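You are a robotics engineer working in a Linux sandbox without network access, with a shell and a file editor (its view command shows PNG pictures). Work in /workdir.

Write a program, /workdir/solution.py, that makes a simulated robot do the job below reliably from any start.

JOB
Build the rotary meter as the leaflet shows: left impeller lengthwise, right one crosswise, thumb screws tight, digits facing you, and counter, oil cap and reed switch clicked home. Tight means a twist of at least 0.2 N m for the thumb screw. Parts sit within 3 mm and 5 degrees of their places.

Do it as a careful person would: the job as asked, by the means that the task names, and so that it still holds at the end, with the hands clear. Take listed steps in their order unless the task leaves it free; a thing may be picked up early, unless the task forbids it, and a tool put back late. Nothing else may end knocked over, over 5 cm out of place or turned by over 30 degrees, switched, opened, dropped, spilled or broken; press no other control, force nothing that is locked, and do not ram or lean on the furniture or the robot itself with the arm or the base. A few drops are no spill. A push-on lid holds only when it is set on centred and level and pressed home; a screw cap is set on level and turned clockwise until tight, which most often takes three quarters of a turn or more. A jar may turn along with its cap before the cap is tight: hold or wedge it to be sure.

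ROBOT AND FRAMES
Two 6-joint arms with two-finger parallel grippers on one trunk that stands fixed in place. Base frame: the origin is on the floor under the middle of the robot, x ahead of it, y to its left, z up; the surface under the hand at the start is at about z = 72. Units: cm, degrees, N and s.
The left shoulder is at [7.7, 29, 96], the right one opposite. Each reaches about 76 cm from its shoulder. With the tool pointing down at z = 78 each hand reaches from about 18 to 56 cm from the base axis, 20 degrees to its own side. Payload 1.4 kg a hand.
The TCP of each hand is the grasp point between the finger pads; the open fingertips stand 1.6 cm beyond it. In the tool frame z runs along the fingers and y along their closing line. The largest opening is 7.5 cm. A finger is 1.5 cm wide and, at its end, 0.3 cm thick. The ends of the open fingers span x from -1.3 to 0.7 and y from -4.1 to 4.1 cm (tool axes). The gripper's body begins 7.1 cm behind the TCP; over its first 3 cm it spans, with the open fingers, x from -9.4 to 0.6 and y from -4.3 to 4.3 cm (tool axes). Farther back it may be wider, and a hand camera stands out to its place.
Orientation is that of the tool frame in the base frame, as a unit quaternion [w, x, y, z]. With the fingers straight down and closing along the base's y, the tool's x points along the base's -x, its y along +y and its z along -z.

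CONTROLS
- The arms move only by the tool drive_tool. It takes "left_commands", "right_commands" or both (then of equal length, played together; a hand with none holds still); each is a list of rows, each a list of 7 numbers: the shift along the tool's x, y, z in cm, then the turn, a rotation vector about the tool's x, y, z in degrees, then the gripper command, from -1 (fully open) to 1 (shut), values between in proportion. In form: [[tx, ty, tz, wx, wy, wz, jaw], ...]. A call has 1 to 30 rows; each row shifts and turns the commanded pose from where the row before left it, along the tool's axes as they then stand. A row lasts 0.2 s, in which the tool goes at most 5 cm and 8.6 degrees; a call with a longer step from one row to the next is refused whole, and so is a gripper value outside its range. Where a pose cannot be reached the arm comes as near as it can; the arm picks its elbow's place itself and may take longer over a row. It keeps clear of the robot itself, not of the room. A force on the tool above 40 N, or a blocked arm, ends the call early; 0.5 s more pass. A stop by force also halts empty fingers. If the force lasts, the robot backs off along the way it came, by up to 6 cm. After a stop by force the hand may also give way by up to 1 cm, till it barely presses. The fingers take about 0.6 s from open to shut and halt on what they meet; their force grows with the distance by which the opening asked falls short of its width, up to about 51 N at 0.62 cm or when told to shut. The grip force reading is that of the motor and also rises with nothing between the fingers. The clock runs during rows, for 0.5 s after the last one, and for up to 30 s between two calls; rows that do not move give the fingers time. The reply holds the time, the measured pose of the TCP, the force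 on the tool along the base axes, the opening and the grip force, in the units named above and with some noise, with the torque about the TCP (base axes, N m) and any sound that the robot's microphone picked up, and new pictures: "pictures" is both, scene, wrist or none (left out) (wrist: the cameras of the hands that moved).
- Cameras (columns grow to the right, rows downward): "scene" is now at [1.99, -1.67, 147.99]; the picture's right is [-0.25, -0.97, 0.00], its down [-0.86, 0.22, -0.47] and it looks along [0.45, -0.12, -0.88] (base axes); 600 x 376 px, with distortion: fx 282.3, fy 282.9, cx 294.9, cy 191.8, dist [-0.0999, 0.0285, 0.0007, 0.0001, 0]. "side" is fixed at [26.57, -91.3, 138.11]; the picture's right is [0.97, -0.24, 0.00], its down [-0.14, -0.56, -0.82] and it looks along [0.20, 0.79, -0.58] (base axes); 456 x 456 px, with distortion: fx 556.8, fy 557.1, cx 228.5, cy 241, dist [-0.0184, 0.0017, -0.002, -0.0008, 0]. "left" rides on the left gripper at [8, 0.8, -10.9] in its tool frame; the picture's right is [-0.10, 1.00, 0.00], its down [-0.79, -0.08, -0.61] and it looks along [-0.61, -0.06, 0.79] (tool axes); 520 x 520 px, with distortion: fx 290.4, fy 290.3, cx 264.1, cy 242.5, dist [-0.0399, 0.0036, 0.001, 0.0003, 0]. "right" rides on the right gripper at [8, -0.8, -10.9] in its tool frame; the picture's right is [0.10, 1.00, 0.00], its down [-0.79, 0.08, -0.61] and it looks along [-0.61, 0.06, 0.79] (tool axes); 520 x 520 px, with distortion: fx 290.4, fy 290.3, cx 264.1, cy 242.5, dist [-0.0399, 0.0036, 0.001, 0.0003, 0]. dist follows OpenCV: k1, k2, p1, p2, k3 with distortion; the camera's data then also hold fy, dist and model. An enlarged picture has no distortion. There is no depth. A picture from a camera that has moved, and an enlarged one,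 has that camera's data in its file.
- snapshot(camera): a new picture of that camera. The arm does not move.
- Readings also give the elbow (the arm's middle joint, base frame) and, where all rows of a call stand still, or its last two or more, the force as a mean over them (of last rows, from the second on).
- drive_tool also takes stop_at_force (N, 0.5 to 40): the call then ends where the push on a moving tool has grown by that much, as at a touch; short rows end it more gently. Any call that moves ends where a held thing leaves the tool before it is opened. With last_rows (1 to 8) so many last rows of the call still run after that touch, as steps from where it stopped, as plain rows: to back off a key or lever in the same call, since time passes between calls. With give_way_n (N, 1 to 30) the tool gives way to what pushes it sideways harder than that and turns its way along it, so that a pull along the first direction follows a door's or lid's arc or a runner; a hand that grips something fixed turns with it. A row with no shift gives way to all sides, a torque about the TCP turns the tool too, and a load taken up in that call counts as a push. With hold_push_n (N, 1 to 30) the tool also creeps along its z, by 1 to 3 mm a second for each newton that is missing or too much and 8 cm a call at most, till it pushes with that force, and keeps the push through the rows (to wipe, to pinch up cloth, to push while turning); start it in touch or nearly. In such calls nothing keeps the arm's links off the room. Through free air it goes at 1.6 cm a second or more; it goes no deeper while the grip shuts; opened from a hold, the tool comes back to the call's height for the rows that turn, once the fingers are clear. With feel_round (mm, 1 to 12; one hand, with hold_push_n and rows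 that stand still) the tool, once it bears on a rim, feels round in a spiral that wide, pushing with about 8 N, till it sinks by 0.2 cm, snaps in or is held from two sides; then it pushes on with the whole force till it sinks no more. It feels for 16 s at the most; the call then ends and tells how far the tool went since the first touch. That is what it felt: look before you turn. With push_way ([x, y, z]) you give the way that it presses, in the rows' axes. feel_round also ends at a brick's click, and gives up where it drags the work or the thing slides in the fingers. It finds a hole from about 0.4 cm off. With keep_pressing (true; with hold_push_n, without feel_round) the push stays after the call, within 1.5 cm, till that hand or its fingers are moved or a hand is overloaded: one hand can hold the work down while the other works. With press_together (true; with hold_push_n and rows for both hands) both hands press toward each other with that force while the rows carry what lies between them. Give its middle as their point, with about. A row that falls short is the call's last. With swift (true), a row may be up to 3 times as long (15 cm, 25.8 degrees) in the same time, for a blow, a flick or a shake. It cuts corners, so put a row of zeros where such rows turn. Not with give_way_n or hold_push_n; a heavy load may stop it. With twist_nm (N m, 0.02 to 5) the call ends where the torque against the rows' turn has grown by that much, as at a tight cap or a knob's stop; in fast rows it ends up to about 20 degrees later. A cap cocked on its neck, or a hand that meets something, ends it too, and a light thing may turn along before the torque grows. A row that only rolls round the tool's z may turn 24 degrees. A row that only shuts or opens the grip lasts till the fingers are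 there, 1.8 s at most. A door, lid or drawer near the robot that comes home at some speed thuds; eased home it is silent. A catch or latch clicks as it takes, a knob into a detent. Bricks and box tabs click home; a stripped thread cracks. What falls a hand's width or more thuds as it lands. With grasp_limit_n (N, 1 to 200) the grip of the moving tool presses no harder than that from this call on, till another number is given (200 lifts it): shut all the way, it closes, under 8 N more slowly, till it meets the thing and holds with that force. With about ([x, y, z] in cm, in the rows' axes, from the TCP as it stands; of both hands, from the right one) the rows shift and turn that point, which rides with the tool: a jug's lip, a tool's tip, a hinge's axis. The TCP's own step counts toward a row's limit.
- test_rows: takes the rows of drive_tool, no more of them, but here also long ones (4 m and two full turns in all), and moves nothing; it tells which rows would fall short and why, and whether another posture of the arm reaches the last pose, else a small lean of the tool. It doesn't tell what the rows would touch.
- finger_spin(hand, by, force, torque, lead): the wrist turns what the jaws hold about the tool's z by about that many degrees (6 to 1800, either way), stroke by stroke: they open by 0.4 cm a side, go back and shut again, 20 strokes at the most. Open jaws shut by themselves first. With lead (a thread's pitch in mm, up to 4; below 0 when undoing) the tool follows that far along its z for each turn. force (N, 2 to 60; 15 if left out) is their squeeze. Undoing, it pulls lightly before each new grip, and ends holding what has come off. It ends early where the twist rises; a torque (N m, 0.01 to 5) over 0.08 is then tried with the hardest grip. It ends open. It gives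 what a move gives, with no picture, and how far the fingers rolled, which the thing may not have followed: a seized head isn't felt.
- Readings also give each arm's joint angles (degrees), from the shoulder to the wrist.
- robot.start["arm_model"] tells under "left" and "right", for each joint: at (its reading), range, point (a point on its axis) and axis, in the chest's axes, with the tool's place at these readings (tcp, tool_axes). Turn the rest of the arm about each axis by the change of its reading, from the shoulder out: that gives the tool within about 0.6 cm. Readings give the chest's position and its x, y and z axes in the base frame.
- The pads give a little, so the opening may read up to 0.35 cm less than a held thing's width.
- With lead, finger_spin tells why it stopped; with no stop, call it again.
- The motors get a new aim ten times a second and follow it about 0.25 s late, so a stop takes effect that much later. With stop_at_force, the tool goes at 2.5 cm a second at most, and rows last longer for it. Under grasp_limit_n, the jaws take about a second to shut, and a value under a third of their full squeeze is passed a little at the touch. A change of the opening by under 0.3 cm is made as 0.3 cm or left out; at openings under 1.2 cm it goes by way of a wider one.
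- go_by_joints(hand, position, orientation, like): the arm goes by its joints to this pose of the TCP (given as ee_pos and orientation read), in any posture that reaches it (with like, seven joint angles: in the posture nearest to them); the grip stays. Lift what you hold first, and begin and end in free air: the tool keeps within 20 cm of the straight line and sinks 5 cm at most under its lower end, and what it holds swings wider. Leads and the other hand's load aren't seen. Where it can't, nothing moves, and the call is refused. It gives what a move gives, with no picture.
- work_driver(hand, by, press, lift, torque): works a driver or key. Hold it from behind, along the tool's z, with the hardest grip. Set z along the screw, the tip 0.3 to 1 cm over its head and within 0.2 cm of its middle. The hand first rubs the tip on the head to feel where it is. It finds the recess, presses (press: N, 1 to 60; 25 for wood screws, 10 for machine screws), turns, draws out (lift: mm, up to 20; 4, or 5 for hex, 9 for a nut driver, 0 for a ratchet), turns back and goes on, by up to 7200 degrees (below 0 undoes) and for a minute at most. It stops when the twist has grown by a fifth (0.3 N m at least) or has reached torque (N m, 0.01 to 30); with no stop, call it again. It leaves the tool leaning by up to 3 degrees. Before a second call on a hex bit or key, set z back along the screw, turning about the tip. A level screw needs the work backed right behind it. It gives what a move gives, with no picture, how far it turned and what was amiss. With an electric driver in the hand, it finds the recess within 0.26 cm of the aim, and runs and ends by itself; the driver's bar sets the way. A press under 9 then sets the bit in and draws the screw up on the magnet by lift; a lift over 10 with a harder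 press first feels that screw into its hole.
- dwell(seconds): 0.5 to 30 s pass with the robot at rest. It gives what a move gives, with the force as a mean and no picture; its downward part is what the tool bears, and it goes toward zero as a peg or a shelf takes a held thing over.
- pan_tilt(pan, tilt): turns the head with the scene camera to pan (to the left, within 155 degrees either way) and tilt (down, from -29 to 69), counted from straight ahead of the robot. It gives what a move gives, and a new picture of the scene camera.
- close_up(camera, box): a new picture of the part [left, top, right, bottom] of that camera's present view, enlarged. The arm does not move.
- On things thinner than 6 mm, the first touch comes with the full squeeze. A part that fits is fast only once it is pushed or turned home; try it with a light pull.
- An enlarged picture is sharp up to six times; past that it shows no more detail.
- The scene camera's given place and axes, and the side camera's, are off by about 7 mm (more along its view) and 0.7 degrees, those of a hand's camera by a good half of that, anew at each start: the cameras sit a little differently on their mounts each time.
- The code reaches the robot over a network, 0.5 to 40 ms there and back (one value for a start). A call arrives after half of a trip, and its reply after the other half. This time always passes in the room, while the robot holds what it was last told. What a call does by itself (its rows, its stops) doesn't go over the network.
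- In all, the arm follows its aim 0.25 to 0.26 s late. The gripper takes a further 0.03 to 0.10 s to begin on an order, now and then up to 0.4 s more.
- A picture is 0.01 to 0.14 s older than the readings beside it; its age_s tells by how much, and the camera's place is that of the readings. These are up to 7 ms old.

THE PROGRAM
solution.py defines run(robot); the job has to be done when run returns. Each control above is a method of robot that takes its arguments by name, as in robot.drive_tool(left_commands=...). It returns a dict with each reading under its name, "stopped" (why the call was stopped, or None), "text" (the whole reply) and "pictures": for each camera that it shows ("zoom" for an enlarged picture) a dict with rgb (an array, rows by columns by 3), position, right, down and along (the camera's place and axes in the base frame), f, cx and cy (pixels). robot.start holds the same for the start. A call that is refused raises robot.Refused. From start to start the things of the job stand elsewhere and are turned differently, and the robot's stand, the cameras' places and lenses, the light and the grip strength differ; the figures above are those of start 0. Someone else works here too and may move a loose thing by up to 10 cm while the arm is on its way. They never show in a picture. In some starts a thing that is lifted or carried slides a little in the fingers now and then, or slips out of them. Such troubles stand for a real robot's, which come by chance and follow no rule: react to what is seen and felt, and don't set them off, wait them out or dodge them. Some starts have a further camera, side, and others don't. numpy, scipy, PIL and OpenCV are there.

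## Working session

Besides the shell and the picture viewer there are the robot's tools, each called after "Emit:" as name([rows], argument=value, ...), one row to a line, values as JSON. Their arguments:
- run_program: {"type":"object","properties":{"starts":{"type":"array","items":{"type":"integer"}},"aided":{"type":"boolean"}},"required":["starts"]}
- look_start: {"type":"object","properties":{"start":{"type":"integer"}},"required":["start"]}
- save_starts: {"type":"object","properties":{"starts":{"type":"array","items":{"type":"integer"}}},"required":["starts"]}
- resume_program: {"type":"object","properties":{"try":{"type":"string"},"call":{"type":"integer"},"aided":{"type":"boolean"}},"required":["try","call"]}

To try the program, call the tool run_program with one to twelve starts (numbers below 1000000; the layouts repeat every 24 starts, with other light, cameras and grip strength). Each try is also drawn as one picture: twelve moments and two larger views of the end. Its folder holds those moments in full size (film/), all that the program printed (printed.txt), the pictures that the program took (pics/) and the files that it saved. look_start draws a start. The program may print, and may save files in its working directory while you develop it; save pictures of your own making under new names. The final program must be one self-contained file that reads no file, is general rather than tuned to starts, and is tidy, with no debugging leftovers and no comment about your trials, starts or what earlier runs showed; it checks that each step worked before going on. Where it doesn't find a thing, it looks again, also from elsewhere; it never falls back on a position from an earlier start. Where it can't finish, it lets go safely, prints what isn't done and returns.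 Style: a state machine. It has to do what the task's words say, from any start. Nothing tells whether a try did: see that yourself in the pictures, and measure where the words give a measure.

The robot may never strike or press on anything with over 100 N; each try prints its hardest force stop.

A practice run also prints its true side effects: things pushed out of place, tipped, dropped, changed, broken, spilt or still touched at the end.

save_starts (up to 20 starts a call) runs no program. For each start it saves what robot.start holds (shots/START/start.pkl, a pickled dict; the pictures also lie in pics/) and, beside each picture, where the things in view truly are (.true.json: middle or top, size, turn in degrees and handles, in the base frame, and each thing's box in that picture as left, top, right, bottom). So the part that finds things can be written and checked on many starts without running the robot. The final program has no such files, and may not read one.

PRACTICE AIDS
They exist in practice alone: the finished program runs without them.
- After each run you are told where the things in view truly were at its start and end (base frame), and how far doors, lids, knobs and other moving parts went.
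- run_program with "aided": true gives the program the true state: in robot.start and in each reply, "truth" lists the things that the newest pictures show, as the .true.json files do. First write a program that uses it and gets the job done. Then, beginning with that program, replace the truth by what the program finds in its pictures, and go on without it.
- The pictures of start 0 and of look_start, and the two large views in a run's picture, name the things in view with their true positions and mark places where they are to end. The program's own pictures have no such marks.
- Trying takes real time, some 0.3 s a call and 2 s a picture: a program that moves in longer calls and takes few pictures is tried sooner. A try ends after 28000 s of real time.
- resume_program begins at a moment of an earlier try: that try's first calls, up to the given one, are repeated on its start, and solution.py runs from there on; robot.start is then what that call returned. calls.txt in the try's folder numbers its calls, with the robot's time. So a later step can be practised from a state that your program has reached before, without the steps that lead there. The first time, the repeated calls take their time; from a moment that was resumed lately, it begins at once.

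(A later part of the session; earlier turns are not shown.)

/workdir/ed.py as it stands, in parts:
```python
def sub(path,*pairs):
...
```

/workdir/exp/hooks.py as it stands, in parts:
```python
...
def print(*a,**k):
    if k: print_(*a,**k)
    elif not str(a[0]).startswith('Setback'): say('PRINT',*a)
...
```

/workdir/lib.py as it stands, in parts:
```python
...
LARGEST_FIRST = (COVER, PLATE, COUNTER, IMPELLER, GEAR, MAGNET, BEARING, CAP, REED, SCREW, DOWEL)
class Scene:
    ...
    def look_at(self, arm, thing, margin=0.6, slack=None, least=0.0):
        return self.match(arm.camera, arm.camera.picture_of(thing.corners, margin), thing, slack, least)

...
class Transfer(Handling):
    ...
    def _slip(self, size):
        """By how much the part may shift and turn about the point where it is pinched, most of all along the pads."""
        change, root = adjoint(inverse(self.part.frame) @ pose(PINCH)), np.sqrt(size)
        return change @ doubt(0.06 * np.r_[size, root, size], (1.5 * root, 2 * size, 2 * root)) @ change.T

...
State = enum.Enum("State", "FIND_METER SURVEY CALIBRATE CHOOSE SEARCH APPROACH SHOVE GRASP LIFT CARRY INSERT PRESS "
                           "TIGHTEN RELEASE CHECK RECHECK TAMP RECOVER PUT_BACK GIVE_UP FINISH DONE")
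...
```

```bash
cd /workdir && cat src/j_transfer.py
```

```text
# ---------------------------------------------------------------------------
# One hand at work on one part
# ---------------------------------------------------------------------------

class Handling:
    """Gets the fingers round a part and off it again, and sees whether it sits at its place."""

    def __init__(self, scene, plan):
        self.scene, self.plan = scene, plan
        self.arm, self.part, self.place = plan.arm, plan.part, plan.place
        self.width, self.opening = plan.grip.width, WIDEST

    @property
    def holding(self):
        return abs(self.arm.width - self.width) < 0.45 and self.arm.width > 0.15

    @property
    def seat(self):
        return self.scene.pose_of(self.place) @ self.plan.spin

    def goal(self):
        """Where the tool is bound for."""
        return self._tool_at_part()

    def _tool_at_part(self):
        return off_the_table(skewed(self.part.pose @ self.plan.grasp, self.plan.skew), Hand(self.opening))

    def _descent(self, goal, point):
        exact = self.part.kind.folds or abs(self.plan.grasp[2, 2]) < 0.8
        return Descent(self.arm, goal, point, roll=bool(exact))

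    def _overhang(self, tool):
        """By how much the part rises over the fingertips."""
        return self.part.corners[:, 2].max() - apply(tool, Hand(self.opening).tips)[:, 2].min()

    def _look_at_part(self, margin=0.8, slack=0.25):
        turned = self.part.pose[:3, :3]
        return self.scene.look_at(self.arm, self.part, margin, doubt((slack, slack, 0.05), (1, 1, 13 * slack), turned))

    def _insist_on_part(self):
        if not self._look_at_part():
            raise Mishap(f"the {self.part.kind.name} is no longer where it was")

    def _look_at_place(self):
        if self.place in LEAFLET_STEPS:
            self.scene.look_at_meter(self.arm.camera)
        if self.place.name == "rack":
            self.scene.look_at(self.arm, self.scene.rack)

    def approach(self):
        """Hovers over the part. Tells whether it shows there."""
        arm, part, span = self.arm, self.part, self.plan.grip.span(self.plan.skew)
        self.scene.make_way_for(arm)
        arm.anchor()
        self.opening = self.scene.clutter(part).opening(skewed(part.pose @ self.plan.grasp, self.plan.skew), span)
        arm.open_to(span + 2 * AMPLE_ROOM)
        descent = self._descent(self._tool_at_part, PINCH)
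        self.scene.travel(arm, descent.ideal(self._overhang(self._tool_at_part()) + 2.2))
        return self._look_at_part(1.8, 0.6) and not self.scene.is_built_twin(part)

    def surround(self):
        """Lowers the open fingers to both sides of the part; with little room, they line up over its top first."""
        descent, top = self._descent(self._tool_at_part, PINCH), self._overhang(self._tool_at_part())
        room, via = (self.opening - self.plan.grip.span(self.plan.skew)) / 2, []
        self.arm.open_to(self.opening)
        descent.square(top + 1.7, 0, 1.5)
        if room < 0.9 * AMPLE_ROOM:
            descent.line_up(top, 0.7, self._insist_on_part, 0.07 + 0.25 * room)
            via = [descent.dipped(top - 0.2)]
        above = min(0.5, 0.1 + room) / (1 + 3 * length(descent.way[:2]))
        descent.line_up(0, above, self._insist_on_part, 0.1, *(via or [descent.plumb(top + 0.3)]))
        for allowed in (0.13, 0.13, 0.13, 0.3, 0.35):
            if descent.height > allowed:
                self.arm.ease(descent.dipped(0))
        if descent.height > 0.35:
            raise Mishap(f"the fingers do not get down to the {self.part.kind.name}")

    def rise(self, height, point=PINCH, pace=0.9):
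        start = self.arm.pose
        self.arm.ease(self._descent(lambda: start, point).plumb(height), pace=pace)

    def withdraw(self):
        """Rises till the fingers are clear of the part. One that is caught in a gap takes a harder pull."""
        for beyond in (1.2, 3.5, 5.5):
            self.rise(max(self._overhang(self.arm.pose), 0) + beyond)
            if self._overhang(self.arm.pose) < -0.2:
                return
        raise Mishap(f"the fingers do not come clear of the {self.part.kind.name}")

    def gap_to_seat(self):
        """Looks for the part at its place, and at the gates over it. Gives its shift and turn from there."""
        scene, part = self.scene, self.part
        self._look_at_place()
        for height in (0, *(height for height, _ in self.place.gates[::-1])):
            frame = shift(z=height) @ inverse(scene.meter.pose) @ self.seat
            part.put(frame, doubt((0.06, 0.06, 0.15), (1.5, 1.5, 3)), scene.meter)
            if scene.look_at(self.arm, part, 1.2, doubt((0.15, 0.15, 0.6), (3, 3, 6))):
                return gap_between(self.seat, part.pose)
        return None

    def is_seated(self, gap):
        turned = abs(gap[5]) if self.part.kind.folds else 0
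        high = 0.25 if self.place.drop or self.place.thread else 0.38
        return length(gap[:2]) < 0.27 and -0.9 < gap[2] < high and length(gap[3:5]) < 4.5 * DEG and turned < 4 * DEG


class Shove(Handling):
    """Swings a long part round on the table, with the closed fingers."""

    def sweep(self):
        arm, descent = self.arm, self._descent(self._tool_at_part, PINCH)
        self.opening = 0.0
        arm.work_fingers(self.opening)
        descent.line_up(0, 0.3, self._look_at_part, 0.25, descent.plumb(2))
        path = arm.linkage.joints(self.part.pose @ self.plan.sweep)
        self.part.frame, self.part.found = self.place.frame, False
        arm.follow(timed(arm.linkage, np.vstack([arm.joints, path]), 3), free=False)
        arm.ease((arm.joints + path[-2]) / 2)
        self.rise(3.5)


def likeliest_spot(sight, misses):
    """Where to try next for a gate that was not at some spots. Pictures tell least along the line of sight."""
    def catches(spot):
        return np.exp(-(length(spots - spot) / 0.14) ** 4)

    spots = np.mgrid[-0.5:0.5:21j, -0.5:0.5:21j].reshape(2, -1).T
    spread = 0.1 ** 2 * np.eye(2) + 0.2 ** 2 * np.outer(sight, sight)
    odds = (1 + (spots @ np.linalg.inv(spread) * spots).sum(1)) ** -2.0
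    for miss in misses:
        odds *= 1 - 0.9 * catches(miss)
    return spots[(catches(spots[:, None]) @ odds).argmax()]


class Transfer(Handling):
    """Takes a part and sets it at a place."""

    TRIES_AT_A_GATE = 8

    def __init__(self, scene, plan):
        super().__init__(scene, plan)
        self.hop = (0, 0)
        self.origin = None      # the tool's pose where it took the part
        self.lifts = 0

    def goal(self):
        return self._tool_at_place() if self.arm.held else self._tool_at_part()

    def _tool_at_place(self):
        return shift(*self.hop) @ self.seat @ inverse(self.part.frame)

    def _setting(self, level=0.0):
        return self._descent(self._tool_at_place, apply(self.part.frame, level * UP))

    def _slip(self, size):
        """By how much the part may shift and turn about the point where it is pinched, most of all along the pads."""
        change, root = adjoint(inverse(self.part.frame) @ pose(PINCH)), np.sqrt(size)
        return change @ doubt(0.06 * np.r_[size, root, size], (1.5 * root, 2 * size, 2 * root)) @ change.T

    def _look_at_held(self, slips=(3, 9)):
        """Allows for ever more slip, as long as the part shows less well than it did."""
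        part = self.part
        looks = (self.scene.look_at(self.arm, part, max(0.75, slip / 4), self._slip(slip) if slip else None,
                                    least=0.86 * part.match * (slip < slips[-1])) for slip in slips)
        if not self.holding or not any(looks):
            raise Mishap(f"the {part.kind.name} is not in the fingers as it was")

    def _look_at_both(self):
        self._look_at_held((0, 3, 9))
        self._look_at_place()

    def grip(self):
        arm, part, plan = self.arm, self.part, self.plan
        if plan.grip.advance:
            farther = pose(plan.grip.advance * part.pose[:3, 2]) @ self._tool_at_part()
            arm.ease(self._descent(lambda: farther, PINCH).plumb(0), pace=0.45, free=False)
        arm.work_fingers(0)
        if not self.holding:
            raise Mishap(f"the fingers missed the {part.kind.name}")
        part.frame = inverse(part.parent.pose) @ skewed(part.pose @ plan.grasp, plan.skew) @ inverse(plan.grasp)
        part.hand_to(arm)
        part.built, part.handled, arm.held, self.origin = None, True, part, arm.pose
        part.frame[1, 3] -= apply(part.frame @ plan.grasp, PINCH)[1]
        part.loosen(self._slip(1 + 3 * (abs(plan.skew) + plan.grip.advance)))

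    def lift(self):
        self.lifts += 1
        self.rise(2.5, self.part.frame[:3, 3], 0.6)
        self._look_at_held()

    def carry(self):
        place = self.place
        self.hop = (0, 0)
        self.scene.travel(self.arm, self._setting().ideal(place.clear + 2, place.entry / 2))
        self.part.loosen(self._slip(0.3))
        self._look_at_held()
        self._look_at_place()

    def insert(self):
        place = self.place
        self._setting().square(place.clear + 1.6, 0.6 * place.entry, 1.0)
        for height, level in place.gates:
            self._thread(height, level)
        self.hop = (0, 0)
        if not place.clicks:
            self._sink()
        if place.play:
            self._centre()

    def _sink(self):
        place, arm, descent = self.place, self.arm, self._setting()
        for count in range(3):
            if descent.height > place.drop + 0.15:
                arm.ease(descent.plumb(place.drop or -0.2), pace=0.45, free=False)
            if place.push and descent.height > place.drop + min(place.leeway, 0.6):
                arm.press(place.push, descent.point, 2)
            if descent.height < place.drop + place.leeway + 0.15 * count:
                return
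        raise Mishap(f"the {place.kind.name} sticks {descent.height:.1f} cm above its place")

    def _centre(self):
        """Eases a piece up again, till it has been set down in the middle of its play."""
        descent = self._setting()
        tolerance = 0.3 if self.place.clicks else 0.09
        for count in range(3):
            self._look_at_both()
            gap, level = gap_between(self.seat, self.part.pose), descent.height
            if max(length(gap[:2]) / tolerance, abs(gap[5]) / (1.2 * DEG)) < 1.2 + 0.4 * count:
                return
            descent.line_up(level + 0.05, 0.3, self._look_at_both, tolerance)
            self.arm.ease(descent.dipped(level - 0.2), pace=0.45, free=False)

    def _thread(self, height, level):
        """Gets a level of the part through the gate at a height. Past the first gate it can't be swung aside."""
        place, arm = self.place, self.arm
        descent, misses = self._setting(level), []
        while len(misses) < self.TRIES_AT_A_GATE:
            self.hop = likeliest_spot(unit(apply(self.part.pose, level * UP) - arm.camera.pose[:3, 3])[:2], misses)
            if height == place.entry:
                descent.line_up(height, 0.7, self._look_at_both, 0.07)
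            else:
                arm.ease(descent.plumb(height + 0.5), pace=0.6)
                self._look_at_both()
                descent.trim(descent.height, 0.08, 3)
            arm.heard_click = False
            first = descent.dipped(height - 0.4) if height == place.entry else descent.plumb(height)
            arm.ease(first, descent.plumb(height - 0.85), free=False)
            if descent.height > height - 0.3:
                arm.press(min(place.push, 3), descent.point, 0 if place.kind is SCREW else 2)
            if descent.height < height - 0.3:
                return
            misses.append(apply(self.part.pose - self.seat, level * UP)[:2])
            arm.ease(descent.plumb(height + 1.0))
        raise Mishap(f"the {place.kind.name} does not go in")

    def press_home(self):
        place, arm, descent = self.place, self.arm, self._setting()
        if place.clicks:
            with contextlib.suppress(Stopped):
                for force in itertools.takewhile(lambda _: not arm.heard_click, (10, 15, 22, 30)):
                    arm.press(force, descent.point)
        elif place.push and not place.drop and descent.height > 0.08:
            arm.press(place.push, descent.point)
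        arm.relax()

    def is_seated(self, gap):
        return super().is_seated(gap) and (self.arm.heard_click or not self.place.clicks)

    def disown(self):
        self.part.hand_to(self.scene.meter)
        self.arm.held = None

    def release(self):
        self.opening = max(self.scene.clutter().opening(self.arm.pose, self.width), 1.5)
        self.disown()
        self.arm.work_fingers(self.opening)
        self.withdraw()

    def put_back(self):
        descent = self._descent(lambda: self.origin, PINCH)
        self.scene.travel(self.arm, descent.ideal(3))
        self.arm.ease(descent.plumb(0), pace=0.45, free=False)
        self.part.doubtful = bool(self.part.kind.tumbles)
        self.release()

    def tamp(self):
        """Presses a ring down its shaft, with a fingertip on each side of the shaft."""
        part, arm = self.part, self.arm
        tips = Hand(0).tips.mean(0)
        tool = pose(2 * part.shape.middle, self.plan.grasp[:3, :3]) @ pose(-tips)
        descent = self._descent(lambda: part.pose @ tool, tips)
        descent.line_up(0.3, 0.5, self._insist_on_part, 0.1)
        arm.work_fingers(1.3)
        arm.ease(descent.plumb(-0.4), pace=0.45, free=False)
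        arm.press(7, tips, 1)
        arm.relax()
        arm.work_fingers(self.opening)
        self.withdraw()


class Tightening(Handling):
    """Turns a thumb screw down, stroke by stroke. The grip is limited, so that the fingers slip before it strips."""

    PITCH = 0.1
    TIGHT, MOST_TWIST = 0.24, 0.65      # N m
    SHORT_STROKE = 50 * DEG             # in a longer one the fingers may slide off a head that resists

    def __init__(self, scene, plan, sweep):
        super().__init__(scene, plan)
        self.sweep, self.squeeze = sweep, 38

    def _stroke(self, height, end, **options):
        """Turns the hand about the screw, up to a clockwise angle from where the strokes begin."""
        arm = self.arm
        start = -yaw_of(inverse(self.seat) @ arm.pose @ inverse(self.plan.grasp))
        tools = shift(z=height) @ self.seat @ turn("z", -np.linspace(start, end, 20)[1:]) @ self.plan.grasp
        path = timed(arm.linkage, np.vstack([arm.joints, arm.linkage.joints(tools)]), 17)
        arm.follow([arm.joints] * 2 + list(path), rest=1, free=False, **options)

    def _turn(self, height):
        """One stroke clockwise. Gives the twist that is read at its end."""
        self.arm.open_to(0)
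        try:
            self._stroke(height, self.sweep, grasp_limit_n=self.squeeze, twist_nm=self.MOST_TWIST)
        except Stopped:
            if not re.search("twist|torque", self.arm.reply["stopped"] or ""):
                raise
            return np.inf
        if not self.holding:
            raise Mishap("the fingers have slipped off the thumb screw")
        return self.arm.reading("wrist_torque")[2]

    def turn_down(self):
        """Tells whether the twist has risen in two strokes running, or in three where that comes early."""
        sinks = self.PITCH * self.sweep / (2 * np.pi)
        height = np.clip(gap_between(self.seat, self.part.pose)[2], 0, self.place.thread)
        easy, hard, late = [0.1], 0, max(self.sweep - self.SHORT_STROKE, 0)
        if height < 0.15 and late:
            self._stroke(height, late)
        for _ in range(int((height + 0.5) / sinks)):
            twist = self._turn(height)
            hard = hard + 1 if twist > np.median(easy) + self.TIGHT else 0
            if hard == 2 + (height > 0.15):
                return True
            if twist > np.median(easy) + self.TIGHT / 2:
                self.squeeze += 0 if hard else 4
                self.arm.work_fingers(self.width + 1.6)
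                self._stroke(height, late)
            else:
                easy.append(twist)
                height = max(height - sinks, 0)
                self.arm.open_to(self.width + 1.6)
                self._stroke(height, 0)
        return False

    def release(self):
        self.arm.work_fingers(self.opening, grasp_limit_n=UNLIMITED_GRIP)
        self.withdraw()
```

```bash
cd /workdir && cat src/i_scene.py
```

```text
# ---------------------------------------------------------------------------
# The scene: finding things, keeping track of them, and moving among them
# ---------------------------------------------------------------------------

BENCH = Patch((-1, 2, 0), (38, 25))
LARGEST_FIRST = (COVER, PLATE, COUNTER, IMPELLER, GEAR, MAGNET, BEARING, CAP, REED, SCREW, DOWEL)


class Scene:
    """Everything on the table is kept in the frame of the meter's body."""

    LEAST_MATCH, MOST_SURPRISE, SURE_SCORE = 0.4, 7.0, 4.0

    def __init__(self, robot):
        self.belief = Belief()
        self.arms = [Arm(robot, side, self.belief) for side in ("left", "right")]
        self.head = Head(robot, self.belief)
        self.meter, self.rack, self.neighbours, self.leaflet = (
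            Thing(self.belief, kind) for kind in (BODY, RACK, NEIGHBOURS, LEAFLET))
        self.parts = [Thing(self.belief, place.kind) for place in LEAFLET_STEPS if not place.thread]
        self.calibrated = []
        self.mistaken = []      # kinds and frames that a closer look did not bear out
        self.shunned = []       # tool poses at which something has failed

    def things(self, *left_out):
        every = (self.meter, self.rack, self.neighbours, self.leaflet, *self.parts)
        return [thing for thing in every if thing.found and thing not in left_out]

    def missing(self, kind):
        return [part for part in self.parts if part.kind is kind and not part.found]

    def is_built_twin(self, part):
        """Whether what is taken for a part is the other one of its kind, which has been built in."""
        return any(other.built and other.kind is part.kind and length(other.middle - part.middle) < 1.2
                   for other in self.parts if other is not part)

    def landmarks(self):
        """The large pieces of the meter that show from above: body and plate, and later cover and counter."""
        pieces = [self.meter, *(part for part in self.parts if part.built and part.kind.folds == 1)]
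        return pieces[2:] or pieces

    def pose_of(self, place):
        """A place goes along with the piece that has its hole or pin."""
        for part in self.parts:
            if place.host and part.built is place.host:
                return part.pose @ inverse(place.host.frame) @ place.frame
        return self.meter.pose @ place.frame

    def clutter(self, *left_out):
        things = self.things(*left_out, *(arm.held for arm in self.arms))
        skins = [apply(thing.pose, thing.shape.skin) for thing in things]
        return Clutter(np.vstack([np.zeros((0, 3)), *skins]), self.shunned)

    # Looking at what is known

    def _screens(self, camera, *left_out):
        view = inverse(camera.pose)
        return [(thing.shape, view @ thing.pose) for thing in self.things() + [arm.fingers for arm in self.arms]
                if thing not in left_out]

    def _fit(self, camera, picture, thing, prior):
        expected = inverse(camera.pose) @ thing.pose
        screens = screens_before(thing.shape, expected, self._screens(camera, thing))
        return Fit(picture, thing.shape, expected, prior, screens, thing.kind.spins)

    def match(self, camera, picture, thing, slack=None, least=0.0):
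        """Learns from how a thing shows in a picture; slack is by how much it may have moved unnoticed."""
        rows = thing.jacobian_from(camera)
        sight = thing.shape.middle - apply(inverse(thing.pose), camera.pose[:3, 3])
        prior = rows @ self.belief.covariance @ rows.T + doubt(0.012, 0.15)
        prior[:3, :3] += np.outer(sight, sight) * (0.003 + 0.01 / thing.shape.radius) ** 2
        fit = self._fit(camera, picture, thing, prior)
        if slack is not None:
            wide = self._fit(camera, picture, thing, prior + slack)
            if wide.match > self.LEAST_MATCH and wide.merit > fit.merit + 0.06:
                thing.loosen(slack)
                fit, prior = wide, prior + slack
        if fit.match < max(least, self.LEAST_MATCH) or fit.surprise > self.MOST_SURPRISE:
            return False
        thing.match = fit.match
        self.belief.learn(rows, prior, step_of(inverse(fit.expected) @ fit.frame), fit.information)
        return True

    def look_at(self, arm, thing, margin=0.6, slack=None, least=0.0):
        return self.match(arm.camera, arm.camera.picture_of(thing.corners, margin), thing, slack, least)

    def look_at_meter(self, camera, margin=0.6):
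        """Tells whether the meter shows where it should."""
        landmarks = self.landmarks()
        picture = camera.picture_of(np.vstack([thing.corners for thing in landmarks]), margin)
        return any([self.match(camera, picture, thing) for thing in landmarks])

    # Finding what is not

    def forget(self, part):
        part.found = False
        self.mistaken.append((part.kind, part.frame))

    def find_meter(self):
        for aside in (None, 0, -35, 35):
            if aside is not None:
                self.head.turn_to(np.array([50, aside, TABLE]))
            if self._spot_meter():
                return True
        return False

    def _spot_meter(self):
        camera = self.head.camera
        picture = Picture(camera.enlarged(camera.size / 2, 1.8))
        table = Patch((48, 0, TABLE), (28, 60), yaws=range(-170, 0, 10))
        for find in Search(picture, inverse(camera.pose), BODY).finds(table)[:3]:
            level = shift(*find.frame[:2, 3], TABLE) @ turn("z", yaw_of(find.frame))
            self.meter.put(level, doubt((1, 1, 0.02), (0.02, 0.02, 2)))
            self.head.turn_to(self.meter.middle)
            if self.look_at_meter(camera, 3):
                for fixture in (self.rack, self.neighbours):
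                    fixture.put(np.eye(4), doubt(0.02, 0.02), self.meter)
                self.meter.found = self.rack.found = self.neighbours.found = True
                break
        return self.meter.found

    def survey(self):
        """Looks for all loose things anew, with the head's camera."""
        for arm in self.arms:
            self.park(arm)
        for part in self.parts:
            part.found = bool(part.built)
        camera = self.head.camera
        picture = camera.mosaic_of(apply(self.meter.pose, BENCH.corners), 5)
        self.match(camera, picture, self.meter)
        behind = Patch((12, 20, 0), (18, 12), yaws=range(-20, 21, 10))
        for find in Search(picture, inverse(camera.pose) @ self.meter.pose, FIGURE).finds(behind)[:1]:
            self.leaflet.put(find.frame, doubt(0.3, 1), self.meter)
            self.leaflet.found = True
        self._search(camera, picture, LARGEST_FIRST, BENCH)

    def seek(self, kind):
        """Looks for the missing parts of a kind: where they were, from the head, and then all over by hand."""
        for part in self.missing(kind):
            self.search_by_hand(kind, apply(part.frame, kind.shape.middle))
        if self.missing(kind):
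            self.survey()
        for spot in ((-4, 7), (4, 7), (0, -11), *itertools.product((-23, 23), (11, -11))):
            if self.missing(kind):
                self.search_by_hand(kind, spot)
        return not self.missing(kind)

    def look_again(self, part):
        """Finds a part anew from near by; where that fails, it is taken to lie as it was seen."""
        part.found = part.doubtful = False
        try:
            self.search_by_hand(part.kind, apply(part.frame, part.shape.middle), 3)
        finally:
            part.found = True

    def search_by_hand(self, kind, spot, reach=13):
        """Looks for a kind of part round a spot, with the camera of the hand that sees it best."""
        patch = Patch((*spot[:2], 0), (reach, reach))
        arm = self._face(self.arms, apply(self.meter.pose, patch.middle), range(-90, 91, 30), WIDEST)
        if arm:
            picture = arm.camera.mosaic_of(apply(self.meter.pose, patch.corners), 1.85)
            for thing in self.landmarks():
                self.match(arm.camera, picture, thing)
            self._search(arm.camera, picture, [kind], patch)

    def _search(self, camera, picture, kinds, area):
        """Takes the sure finds at once, and the weaker ones where nothing else has claimed the room."""
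        view = inverse(camera.pose) @ self.meter.pose
        weaker = []
        for kind in kinds:
            holes = [[Patch(hole, (0.7, 0.7), (IN_HOLE,))] for hole in kind.holes]
            fallen = any(part.handled for part in self.missing(kind))
            levels = [Patch(level.middle, level.reach, rests) for level in (area, *self._ledges()[:1 + fallen])
                      for rests in (kind.rests, *zip(kind.tumbles * fallen))]
            for patches in itertools.takewhile(lambda _: self.missing(kind), [*holes, levels]):
                search = Search(picture, view, kind, self._screens(camera))
                allowed = functools.partial(self._has_room, kind, area=area)
                for find in best_first(find for patch in patches if area.holds(patch.middle, patch.reach)
                                       for find in search.finds(patch, allowed)):
                    if find.score > self.SURE_SCORE or find.rest is IN_HOLE:
                        self._take_in(camera, kind, find)
                    else:
                        weaker.append((kind, find))
        for kind, find in sorted(weaker, key=lambda pair: -pair[1].score):
            self._take_in(camera, kind, find)

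    def _ledges(self):
        """The top of the rack, and that of the meter as far as it is built, on which a part may have fallen."""
        top = {BODY: BODY_TOP, PLATE: PLATE_TOP}.get(self.landmarks()[-1].kind, COVER_TOP)
        return Patch((*RACK.shape.middle[:2], RACK_TOP), (8, 9.5)), Patch((0, 0, top), (6.5, 3))

    def _has_room(self, kind, find, area=BENCH):
        middle = apply(find.frame, kind.shape.middle)
        if not area.holds(middle, 1):
            return False
        if any(kind is other and length(apply(frame, kind.shape.middle) - middle) < 0.7 and find.score < self.SURE_SCORE
               for other, frame in self.mistaken):
            return False
        core = apply(self.meter.pose @ find.frame, kind.shape.core)
        if core[:, 0].min() < DECK_FRONT + 4:
            return False
        return not any(thing.shape.contains(apply(inverse(thing.pose), core)).mean() > 0.04
                       for thing in self.things(self.rack if find.rest is IN_HOLE else None)
                       if length(thing.middle - core.mean(0)) < thing.shape.radius + 2 * kind.shape.radius)

    def _take_in(self, camera, kind, find):
        if self.missing(kind) and self._has_room(kind, find):
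            part = min(self.missing(kind), key=lambda part: length((part.frame - find.frame)[:3, 3]))
            part.put(find.frame, find.rest.covariance(0.4, 4), self.meter)
            part.found, part.doubtful = True, (find.rest.lying or part.handled) and camera is self.head.camera

    # Moving among them

    def travel(self, arm, joints, **options):
        """The fingers open or close only once they have risen clear."""
        arm.follow(self.clutter().route(arm, joints), jaw_delay=4, **options)

    def park(self, arm):
        if abs(arm.joints - arm.parking).max() > 8 * DEG:
            self.travel(arm, arm.parking, rest=0)

    def make_way_for(self, arm):
        for other in self.arms:
            if other is not arm:
                self.park(other)

    def calibrate(self, arm):
        """Learns, from two views of the meter, how an arm and its camera differ from their readings."""
        if arm not in self.calibrated:
            views = (self._face([arm], self.meter.middle, [yaw], 4) and self._take_bearings(arm)
                     for yaw in (-40, 40, 0, 20, -20))
            if len(list(itertools.islice(filter(None, views), 2))) < 2:
                raise Mishap(f"the {arm.side} hand's camera does not see the meter")
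            self.calibrated.append(arm)

    def _take_bearings(self, arm):
        tips = apply(arm.pose, arm.fingers.shape.edges[:, 0])
        self.match(arm.camera, arm.camera.picture_of(tips, 0.5), arm.fingers)
        return self.look_at_meter(arm.camera, 3)

    def _face(self, arms, target, yaws, opening):
        """Brings a hand to where its camera sees a point past the fingertips. Gives that arm, if there is one."""
        clutter, offers = self.clutter(), []
        views = np.array(list(itertools.product((15, 19, 24, 30), range(-5, 50, 5), yaws)))
        for arm in arms:
            away = target - arm.linkage.base
            facing = pose(target) @ turn("z", np.arctan2(away[1], away[0]))
            tools = np.array([facing @ turn("y", -pitch * DEG) @ turn("z", yaw * DEG) @ DOWN @ shift(z=-distance)
                              for distance, pitch, yaw in views])
            costs = abs(views - (15, 15, 0)) @ (0.1, 0.01, 0.01) + length(away) / 100
            costs += clutter.blockage(apply(tools, arm.camera.frame[:3, 3]), target)
            good = (arm.margin(tools) > 5 * DEG) & (np.minimum(*clutter.clearances(tools, Hand(WIDEST))) > 5)
            offers += [(cost, arm, tool) for cost, tool in zip(costs[good], tools[good])]
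        if not offers:
            return None
        _, arm, tool = min(offers, key=lambda offer: offer[0])
        self.make_way_for(arm)
        arm.open_to(opening)
        self.travel(arm, arm.linkage.joints(tool))
        return arm
```

```bash
cd /workdir && cat src/k_job.py
```

```text
# ---------------------------------------------------------------------------
# The job, as a state machine
# ---------------------------------------------------------------------------

State = enum.Enum("State", "FIND_METER SURVEY CALIBRATE CHOOSE SEARCH APPROACH SHOVE GRASP LIFT CARRY INSERT PRESS "
                           "TIGHTEN RELEASE CHECK RECHECK TAMP RECOVER PUT_BACK GIVE_UP FINISH DONE")


class Job:
    """Each state is a method of the same name, which returns the next state."""

    MOST_SETBACKS = 8       # for each step of the leaflet

    def __init__(self, robot):
        self.robot, self.scene = robot, Scene(robot)
        self.steps = list(LEAFLET_STEPS)
        self.setbacks = 0
        self.rechecked = False
        self.work = None

    def run(self, state=State.FIND_METER):
        after_mishap = {State.GIVE_UP: State.FINISH, State.FINISH: State.DONE}
        while state is not State.DONE:
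            try:
                state = getattr(self, state.name.lower())()
            except (Mishap, self.robot.Refused) as mishap:
                state = after_mishap.get(state) or self._set_back(mishap, State.RECOVER)
        if self.steps:
            print("Not done:", ", ".join(place.name for place in self.steps))

    def _set_back(self, reason, state, weight=1.0):
        print(f"Setback: {reason}")
        self.setbacks += weight
        return state if self.setbacks < self.MOST_SETBACKS else State.GIVE_UP

    def find_meter(self):
        for arm in self.scene.arms:
            self.scene.park(arm)
        return State.SURVEY if self.scene.find_meter() else State.GIVE_UP

    def survey(self):
        self.scene.survey()
        return State.CALIBRATE

    def calibrate(self):
        for arm in self.scene.arms:
            self.scene.calibrate(arm)
        return State.CHOOSE

    def choose(self):
        scene, place, meter = self.scene, self.steps[0], self.scene.meter.pose
        parts = [part for part in scene.things() if part.kind is place.kind and (place.thread or not part.built)]
        parts = [part for part in parts if length((part.frame - place.frame)[:2, 3]) < 1] or parts
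        self.work = None
        if not parts:
            return State.SEARCH
        if place.thread:
            work = Tightening(scene, *plan_strokes(scene.arms, scene.clutter(parts[0]), meter, parts[0], place))
        else:
            for part in parts:
                if part.doubtful:
                    scene.look_again(part)
            plan = cheapest([Planner(scene.arms, scene.clutter(part), meter, part).plan(place) for part in parts])
            work = Transfer(scene, plan) if plan.sweep is None else Shove(scene, plan)
        if not np.isfinite(work.plan.cost):
            return self._set_back(f"no hand gets at the {place.kind.name}", State.SURVEY, 4)
        self.work = work
        return State.APPROACH

    def search(self):
        kind = self.steps[0].kind
        self.work = None
        if self.scene.seek(kind):
            return State.CHOOSE
        return self._set_back(f"a {kind.name} is not to be seen", State.CHOOSE, 4)

    def approach(self):
        part = self.work.part
        before = part.pose
        if not self.work.approach():
            if part.built:
                raise Mishap(f"the {part.kind.name} does not show")
            self.scene.forget(part)
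            return self._set_back(f"the {part.kind.name} is not where it was seen", State.SEARCH)
        gap = gap_between(before, part.pose)
        if length(gap[:3]) > 0.8 or length(gap[3:6 if part.kind.folds else 5]) > 8 * DEG:
            return self._set_back(f"the {part.kind.name} lies a little differently", State.CHOOSE, 0.3)
        return State.SHOVE if isinstance(self.work, Shove) else State.GRASP

    def shove(self):
        self.work.sweep()
        return self._set_back(f"the {self.work.part.kind.name} had to be turned round first", State.SEARCH, 0.5)

    def grasp(self):
        self.work.surround()
        if self.work.place.thread:
            return State.TIGHTEN
        self.work.grip()
        return State.LIFT

    def lift(self):
        self.work.lift()
        return State.CARRY

    def carry(self):
        self.work.carry()
        return State.INSERT

    def insert(self):
        self.work.insert()
        return State.PRESS

    def press(self):
        self.work.press_home()
        return State.RELEASE

    def tighten(self):
        if not self.work.turn_down():
            raise Mishap("the thumb screw does not get tight")
        return State.RELEASE

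    def release(self):
        self.work.release()
        return State.CHECK

    def check(self):
        work, place, part = self.work, self.work.place, self.work.part
        gap = work.gap_to_seat()
        if gap is None:
            part.found = bool(part.built)
            return self._set_back(f"the {part.kind.name} is not where it was let go", State.SEARCH)
        if place is not self.steps[0]:
            return self._set_back(f"the {part.kind.name} has to be taken anew", State.CHOOSE, 0.5)
        if not work.is_seated(gap):
            tamps = part.kind is BEARING and length(gap[:2]) < 0.3 and gap[2] < 1.3 and self.setbacks % 3 < 2
            return self._set_back(f"the {place.name} does not sit right", State.TAMP if tamps else State.CHOOSE)
        part.built = place
        self.steps.pop(0)
        self.setbacks = 0
        self.scene.shunned.clear()
        if not self.steps:
            return State.FINISH
        return State.RECHECK if self.steps[0].kind is PLATE and not self.rechecked else State.CHOOSE

    def recheck(self):
        """A last look at the impellers, before the plate covers them."""
        scene, self.rechecked = self.scene, True
        for part in scene.parts:
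            if part.kind is IMPELLER and scene.look_at(self.work.arm, part, 0.8, doubt(0.05, (1, 1, 6))):
                if abs(np.sin(yaw_of(inverse(scene.pose_of(part.built)) @ part.pose))) > 3.5 * DEG:
                    print(f"Setback: the {part.built.name} has turned")
                    self.steps.insert(0, part.built)
                    part.built = None
        return State.CHOOSE

    def tamp(self):
        self.work.tamp()
        return State.CHECK

    def recover(self):
        scene, work = self.scene, self.work
        if not work:
            return State.CALIBRATE if scene.meter.found else State.FIND_METER
        scene.shunned += [work.arm.pose, work.goal()]
        at_place = isinstance(work, Transfer) and length((work.part.pose - work.seat)[:2, 3]) < 1.5
        if work.arm.held:
            if work.holding:
                return State.LIFT if work.lifts < 2 else State.PUT_BACK
            work.disown()
            if not at_place:
                return State.SURVEY
        work.arm.work_fingers(work.opening, grasp_limit_n=UNLIMITED_GRIP)
        work.withdraw()
        return State.CHECK if at_place and work.lifts else State.CHOOSE

    def put_back(self):
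        self.work.put_back()
        return State.CHOOSE

    def give_up(self):
        if self.work and self.work.arm.held:
            self.work.rise(2.5)
            self.work.put_back()
        elif self.work:
            self.work.arm.work_fingers(self.work.opening)
        return State.FINISH

    def finish(self):
        for arm in self.scene.arms:
            self.scene.park(arm)
        return State.DONE


def run(robot):
    Job(robot).run()
```

```bash
cd /workdir && cat > /tmp/e.py <<'EOF'
from ed import sub
sub('src/j_transfer.py',
'''        """Allows for ever more slip, as long as the part shows less well than it did."""
        part = self.part
        looks = (self.scene.look_at(self.arm, part, max(0.75, slip / 4), self._slip(slip) if slip else None,
                                    least=0.86 * part.match * (slip < slips[-1])) for slip in slips)
''',
'''        """Allows for ever more slip, as long as the part shows less well than it did. Glints mar small parts more."""
        part = self.part
        shares = {0: 0.86, 3: 0.72 if part.shape.radius < 2.5 else 0.86, 9: 0}
        looks = (self.scene.look_at(self.arm, part, max(0.75, slip / 4), self._slip(slip) if slip else None,
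                                    least=shares[slip] * part.match) for slip in slips)
''')
sub('src/k_job.py',
'''is not where it was seen", State.SEARCH)''',
'''is not where it was seen", State.SEARCH, 0.5)''')
EOF
PYTHONPATH=/workdir python3 /tmp/e.py && python3 build.py && awk 'length>120' solution.py; diff sol_v3.py solution.py; cp solution.py sol_v4.py; cat > rad.py <<'EOF'
from lib import *
for k in LARGEST_FIRST: print(k.name, round(float(k.shape.radius),2))
EOF
./py rad.py
```

```text
956c956,959
<         return fit.count > 0.35 * len(self.shape.visible_edges(inverse(fit.frame)[:3, 3])[0])
---
>         """Seen edge on, the teeth of a gear are a mere line, which would fit anywhere."""
>         eye = inverse(fit.frame)[:3, 3]
>         edge_on = self.kind is GEAR and abs(unit(eye - self.shape.middle)[2]) < 0.35
>         return fit.count > 0.35 * len(self.shape.visible_edges(eye)[0]) and not edge_on
2226c2229
<         """Allows for ever more slip, as long as the part shows less well than it did."""
---
>         """Allows for ever more slip, as long as the part shows less well than it did. Glints mar small parts more."""
2227a2231
>         shares = {0: 0.86, 3: 0.72 if part.shape.radius < 2.5 else 0.86, 9: 0}
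2229c2233
<                                     least=0.86 * part.match * (slip < slips[-1])) for slip in slips)
---
>                                     least=shares[slip] * part.match) for slip in slips)
2509c2513
<             return self._set_back(f"the {part.kind.name} is not where it was seen", State.SEARCH)
---
>             return self._set_back(f"the {part.kind.name} is not where it was seen", State.SEARCH, 0.5)
gear cover 7.31
head plate 6.94
counter 3.44
impeller 4.68
timing gear 1.7
magnet coupling 1.25
ball bearing 1.23
oil cap 1.22
reed switch 1.98
thumb screw 4.29
dowel pin 1.82
```

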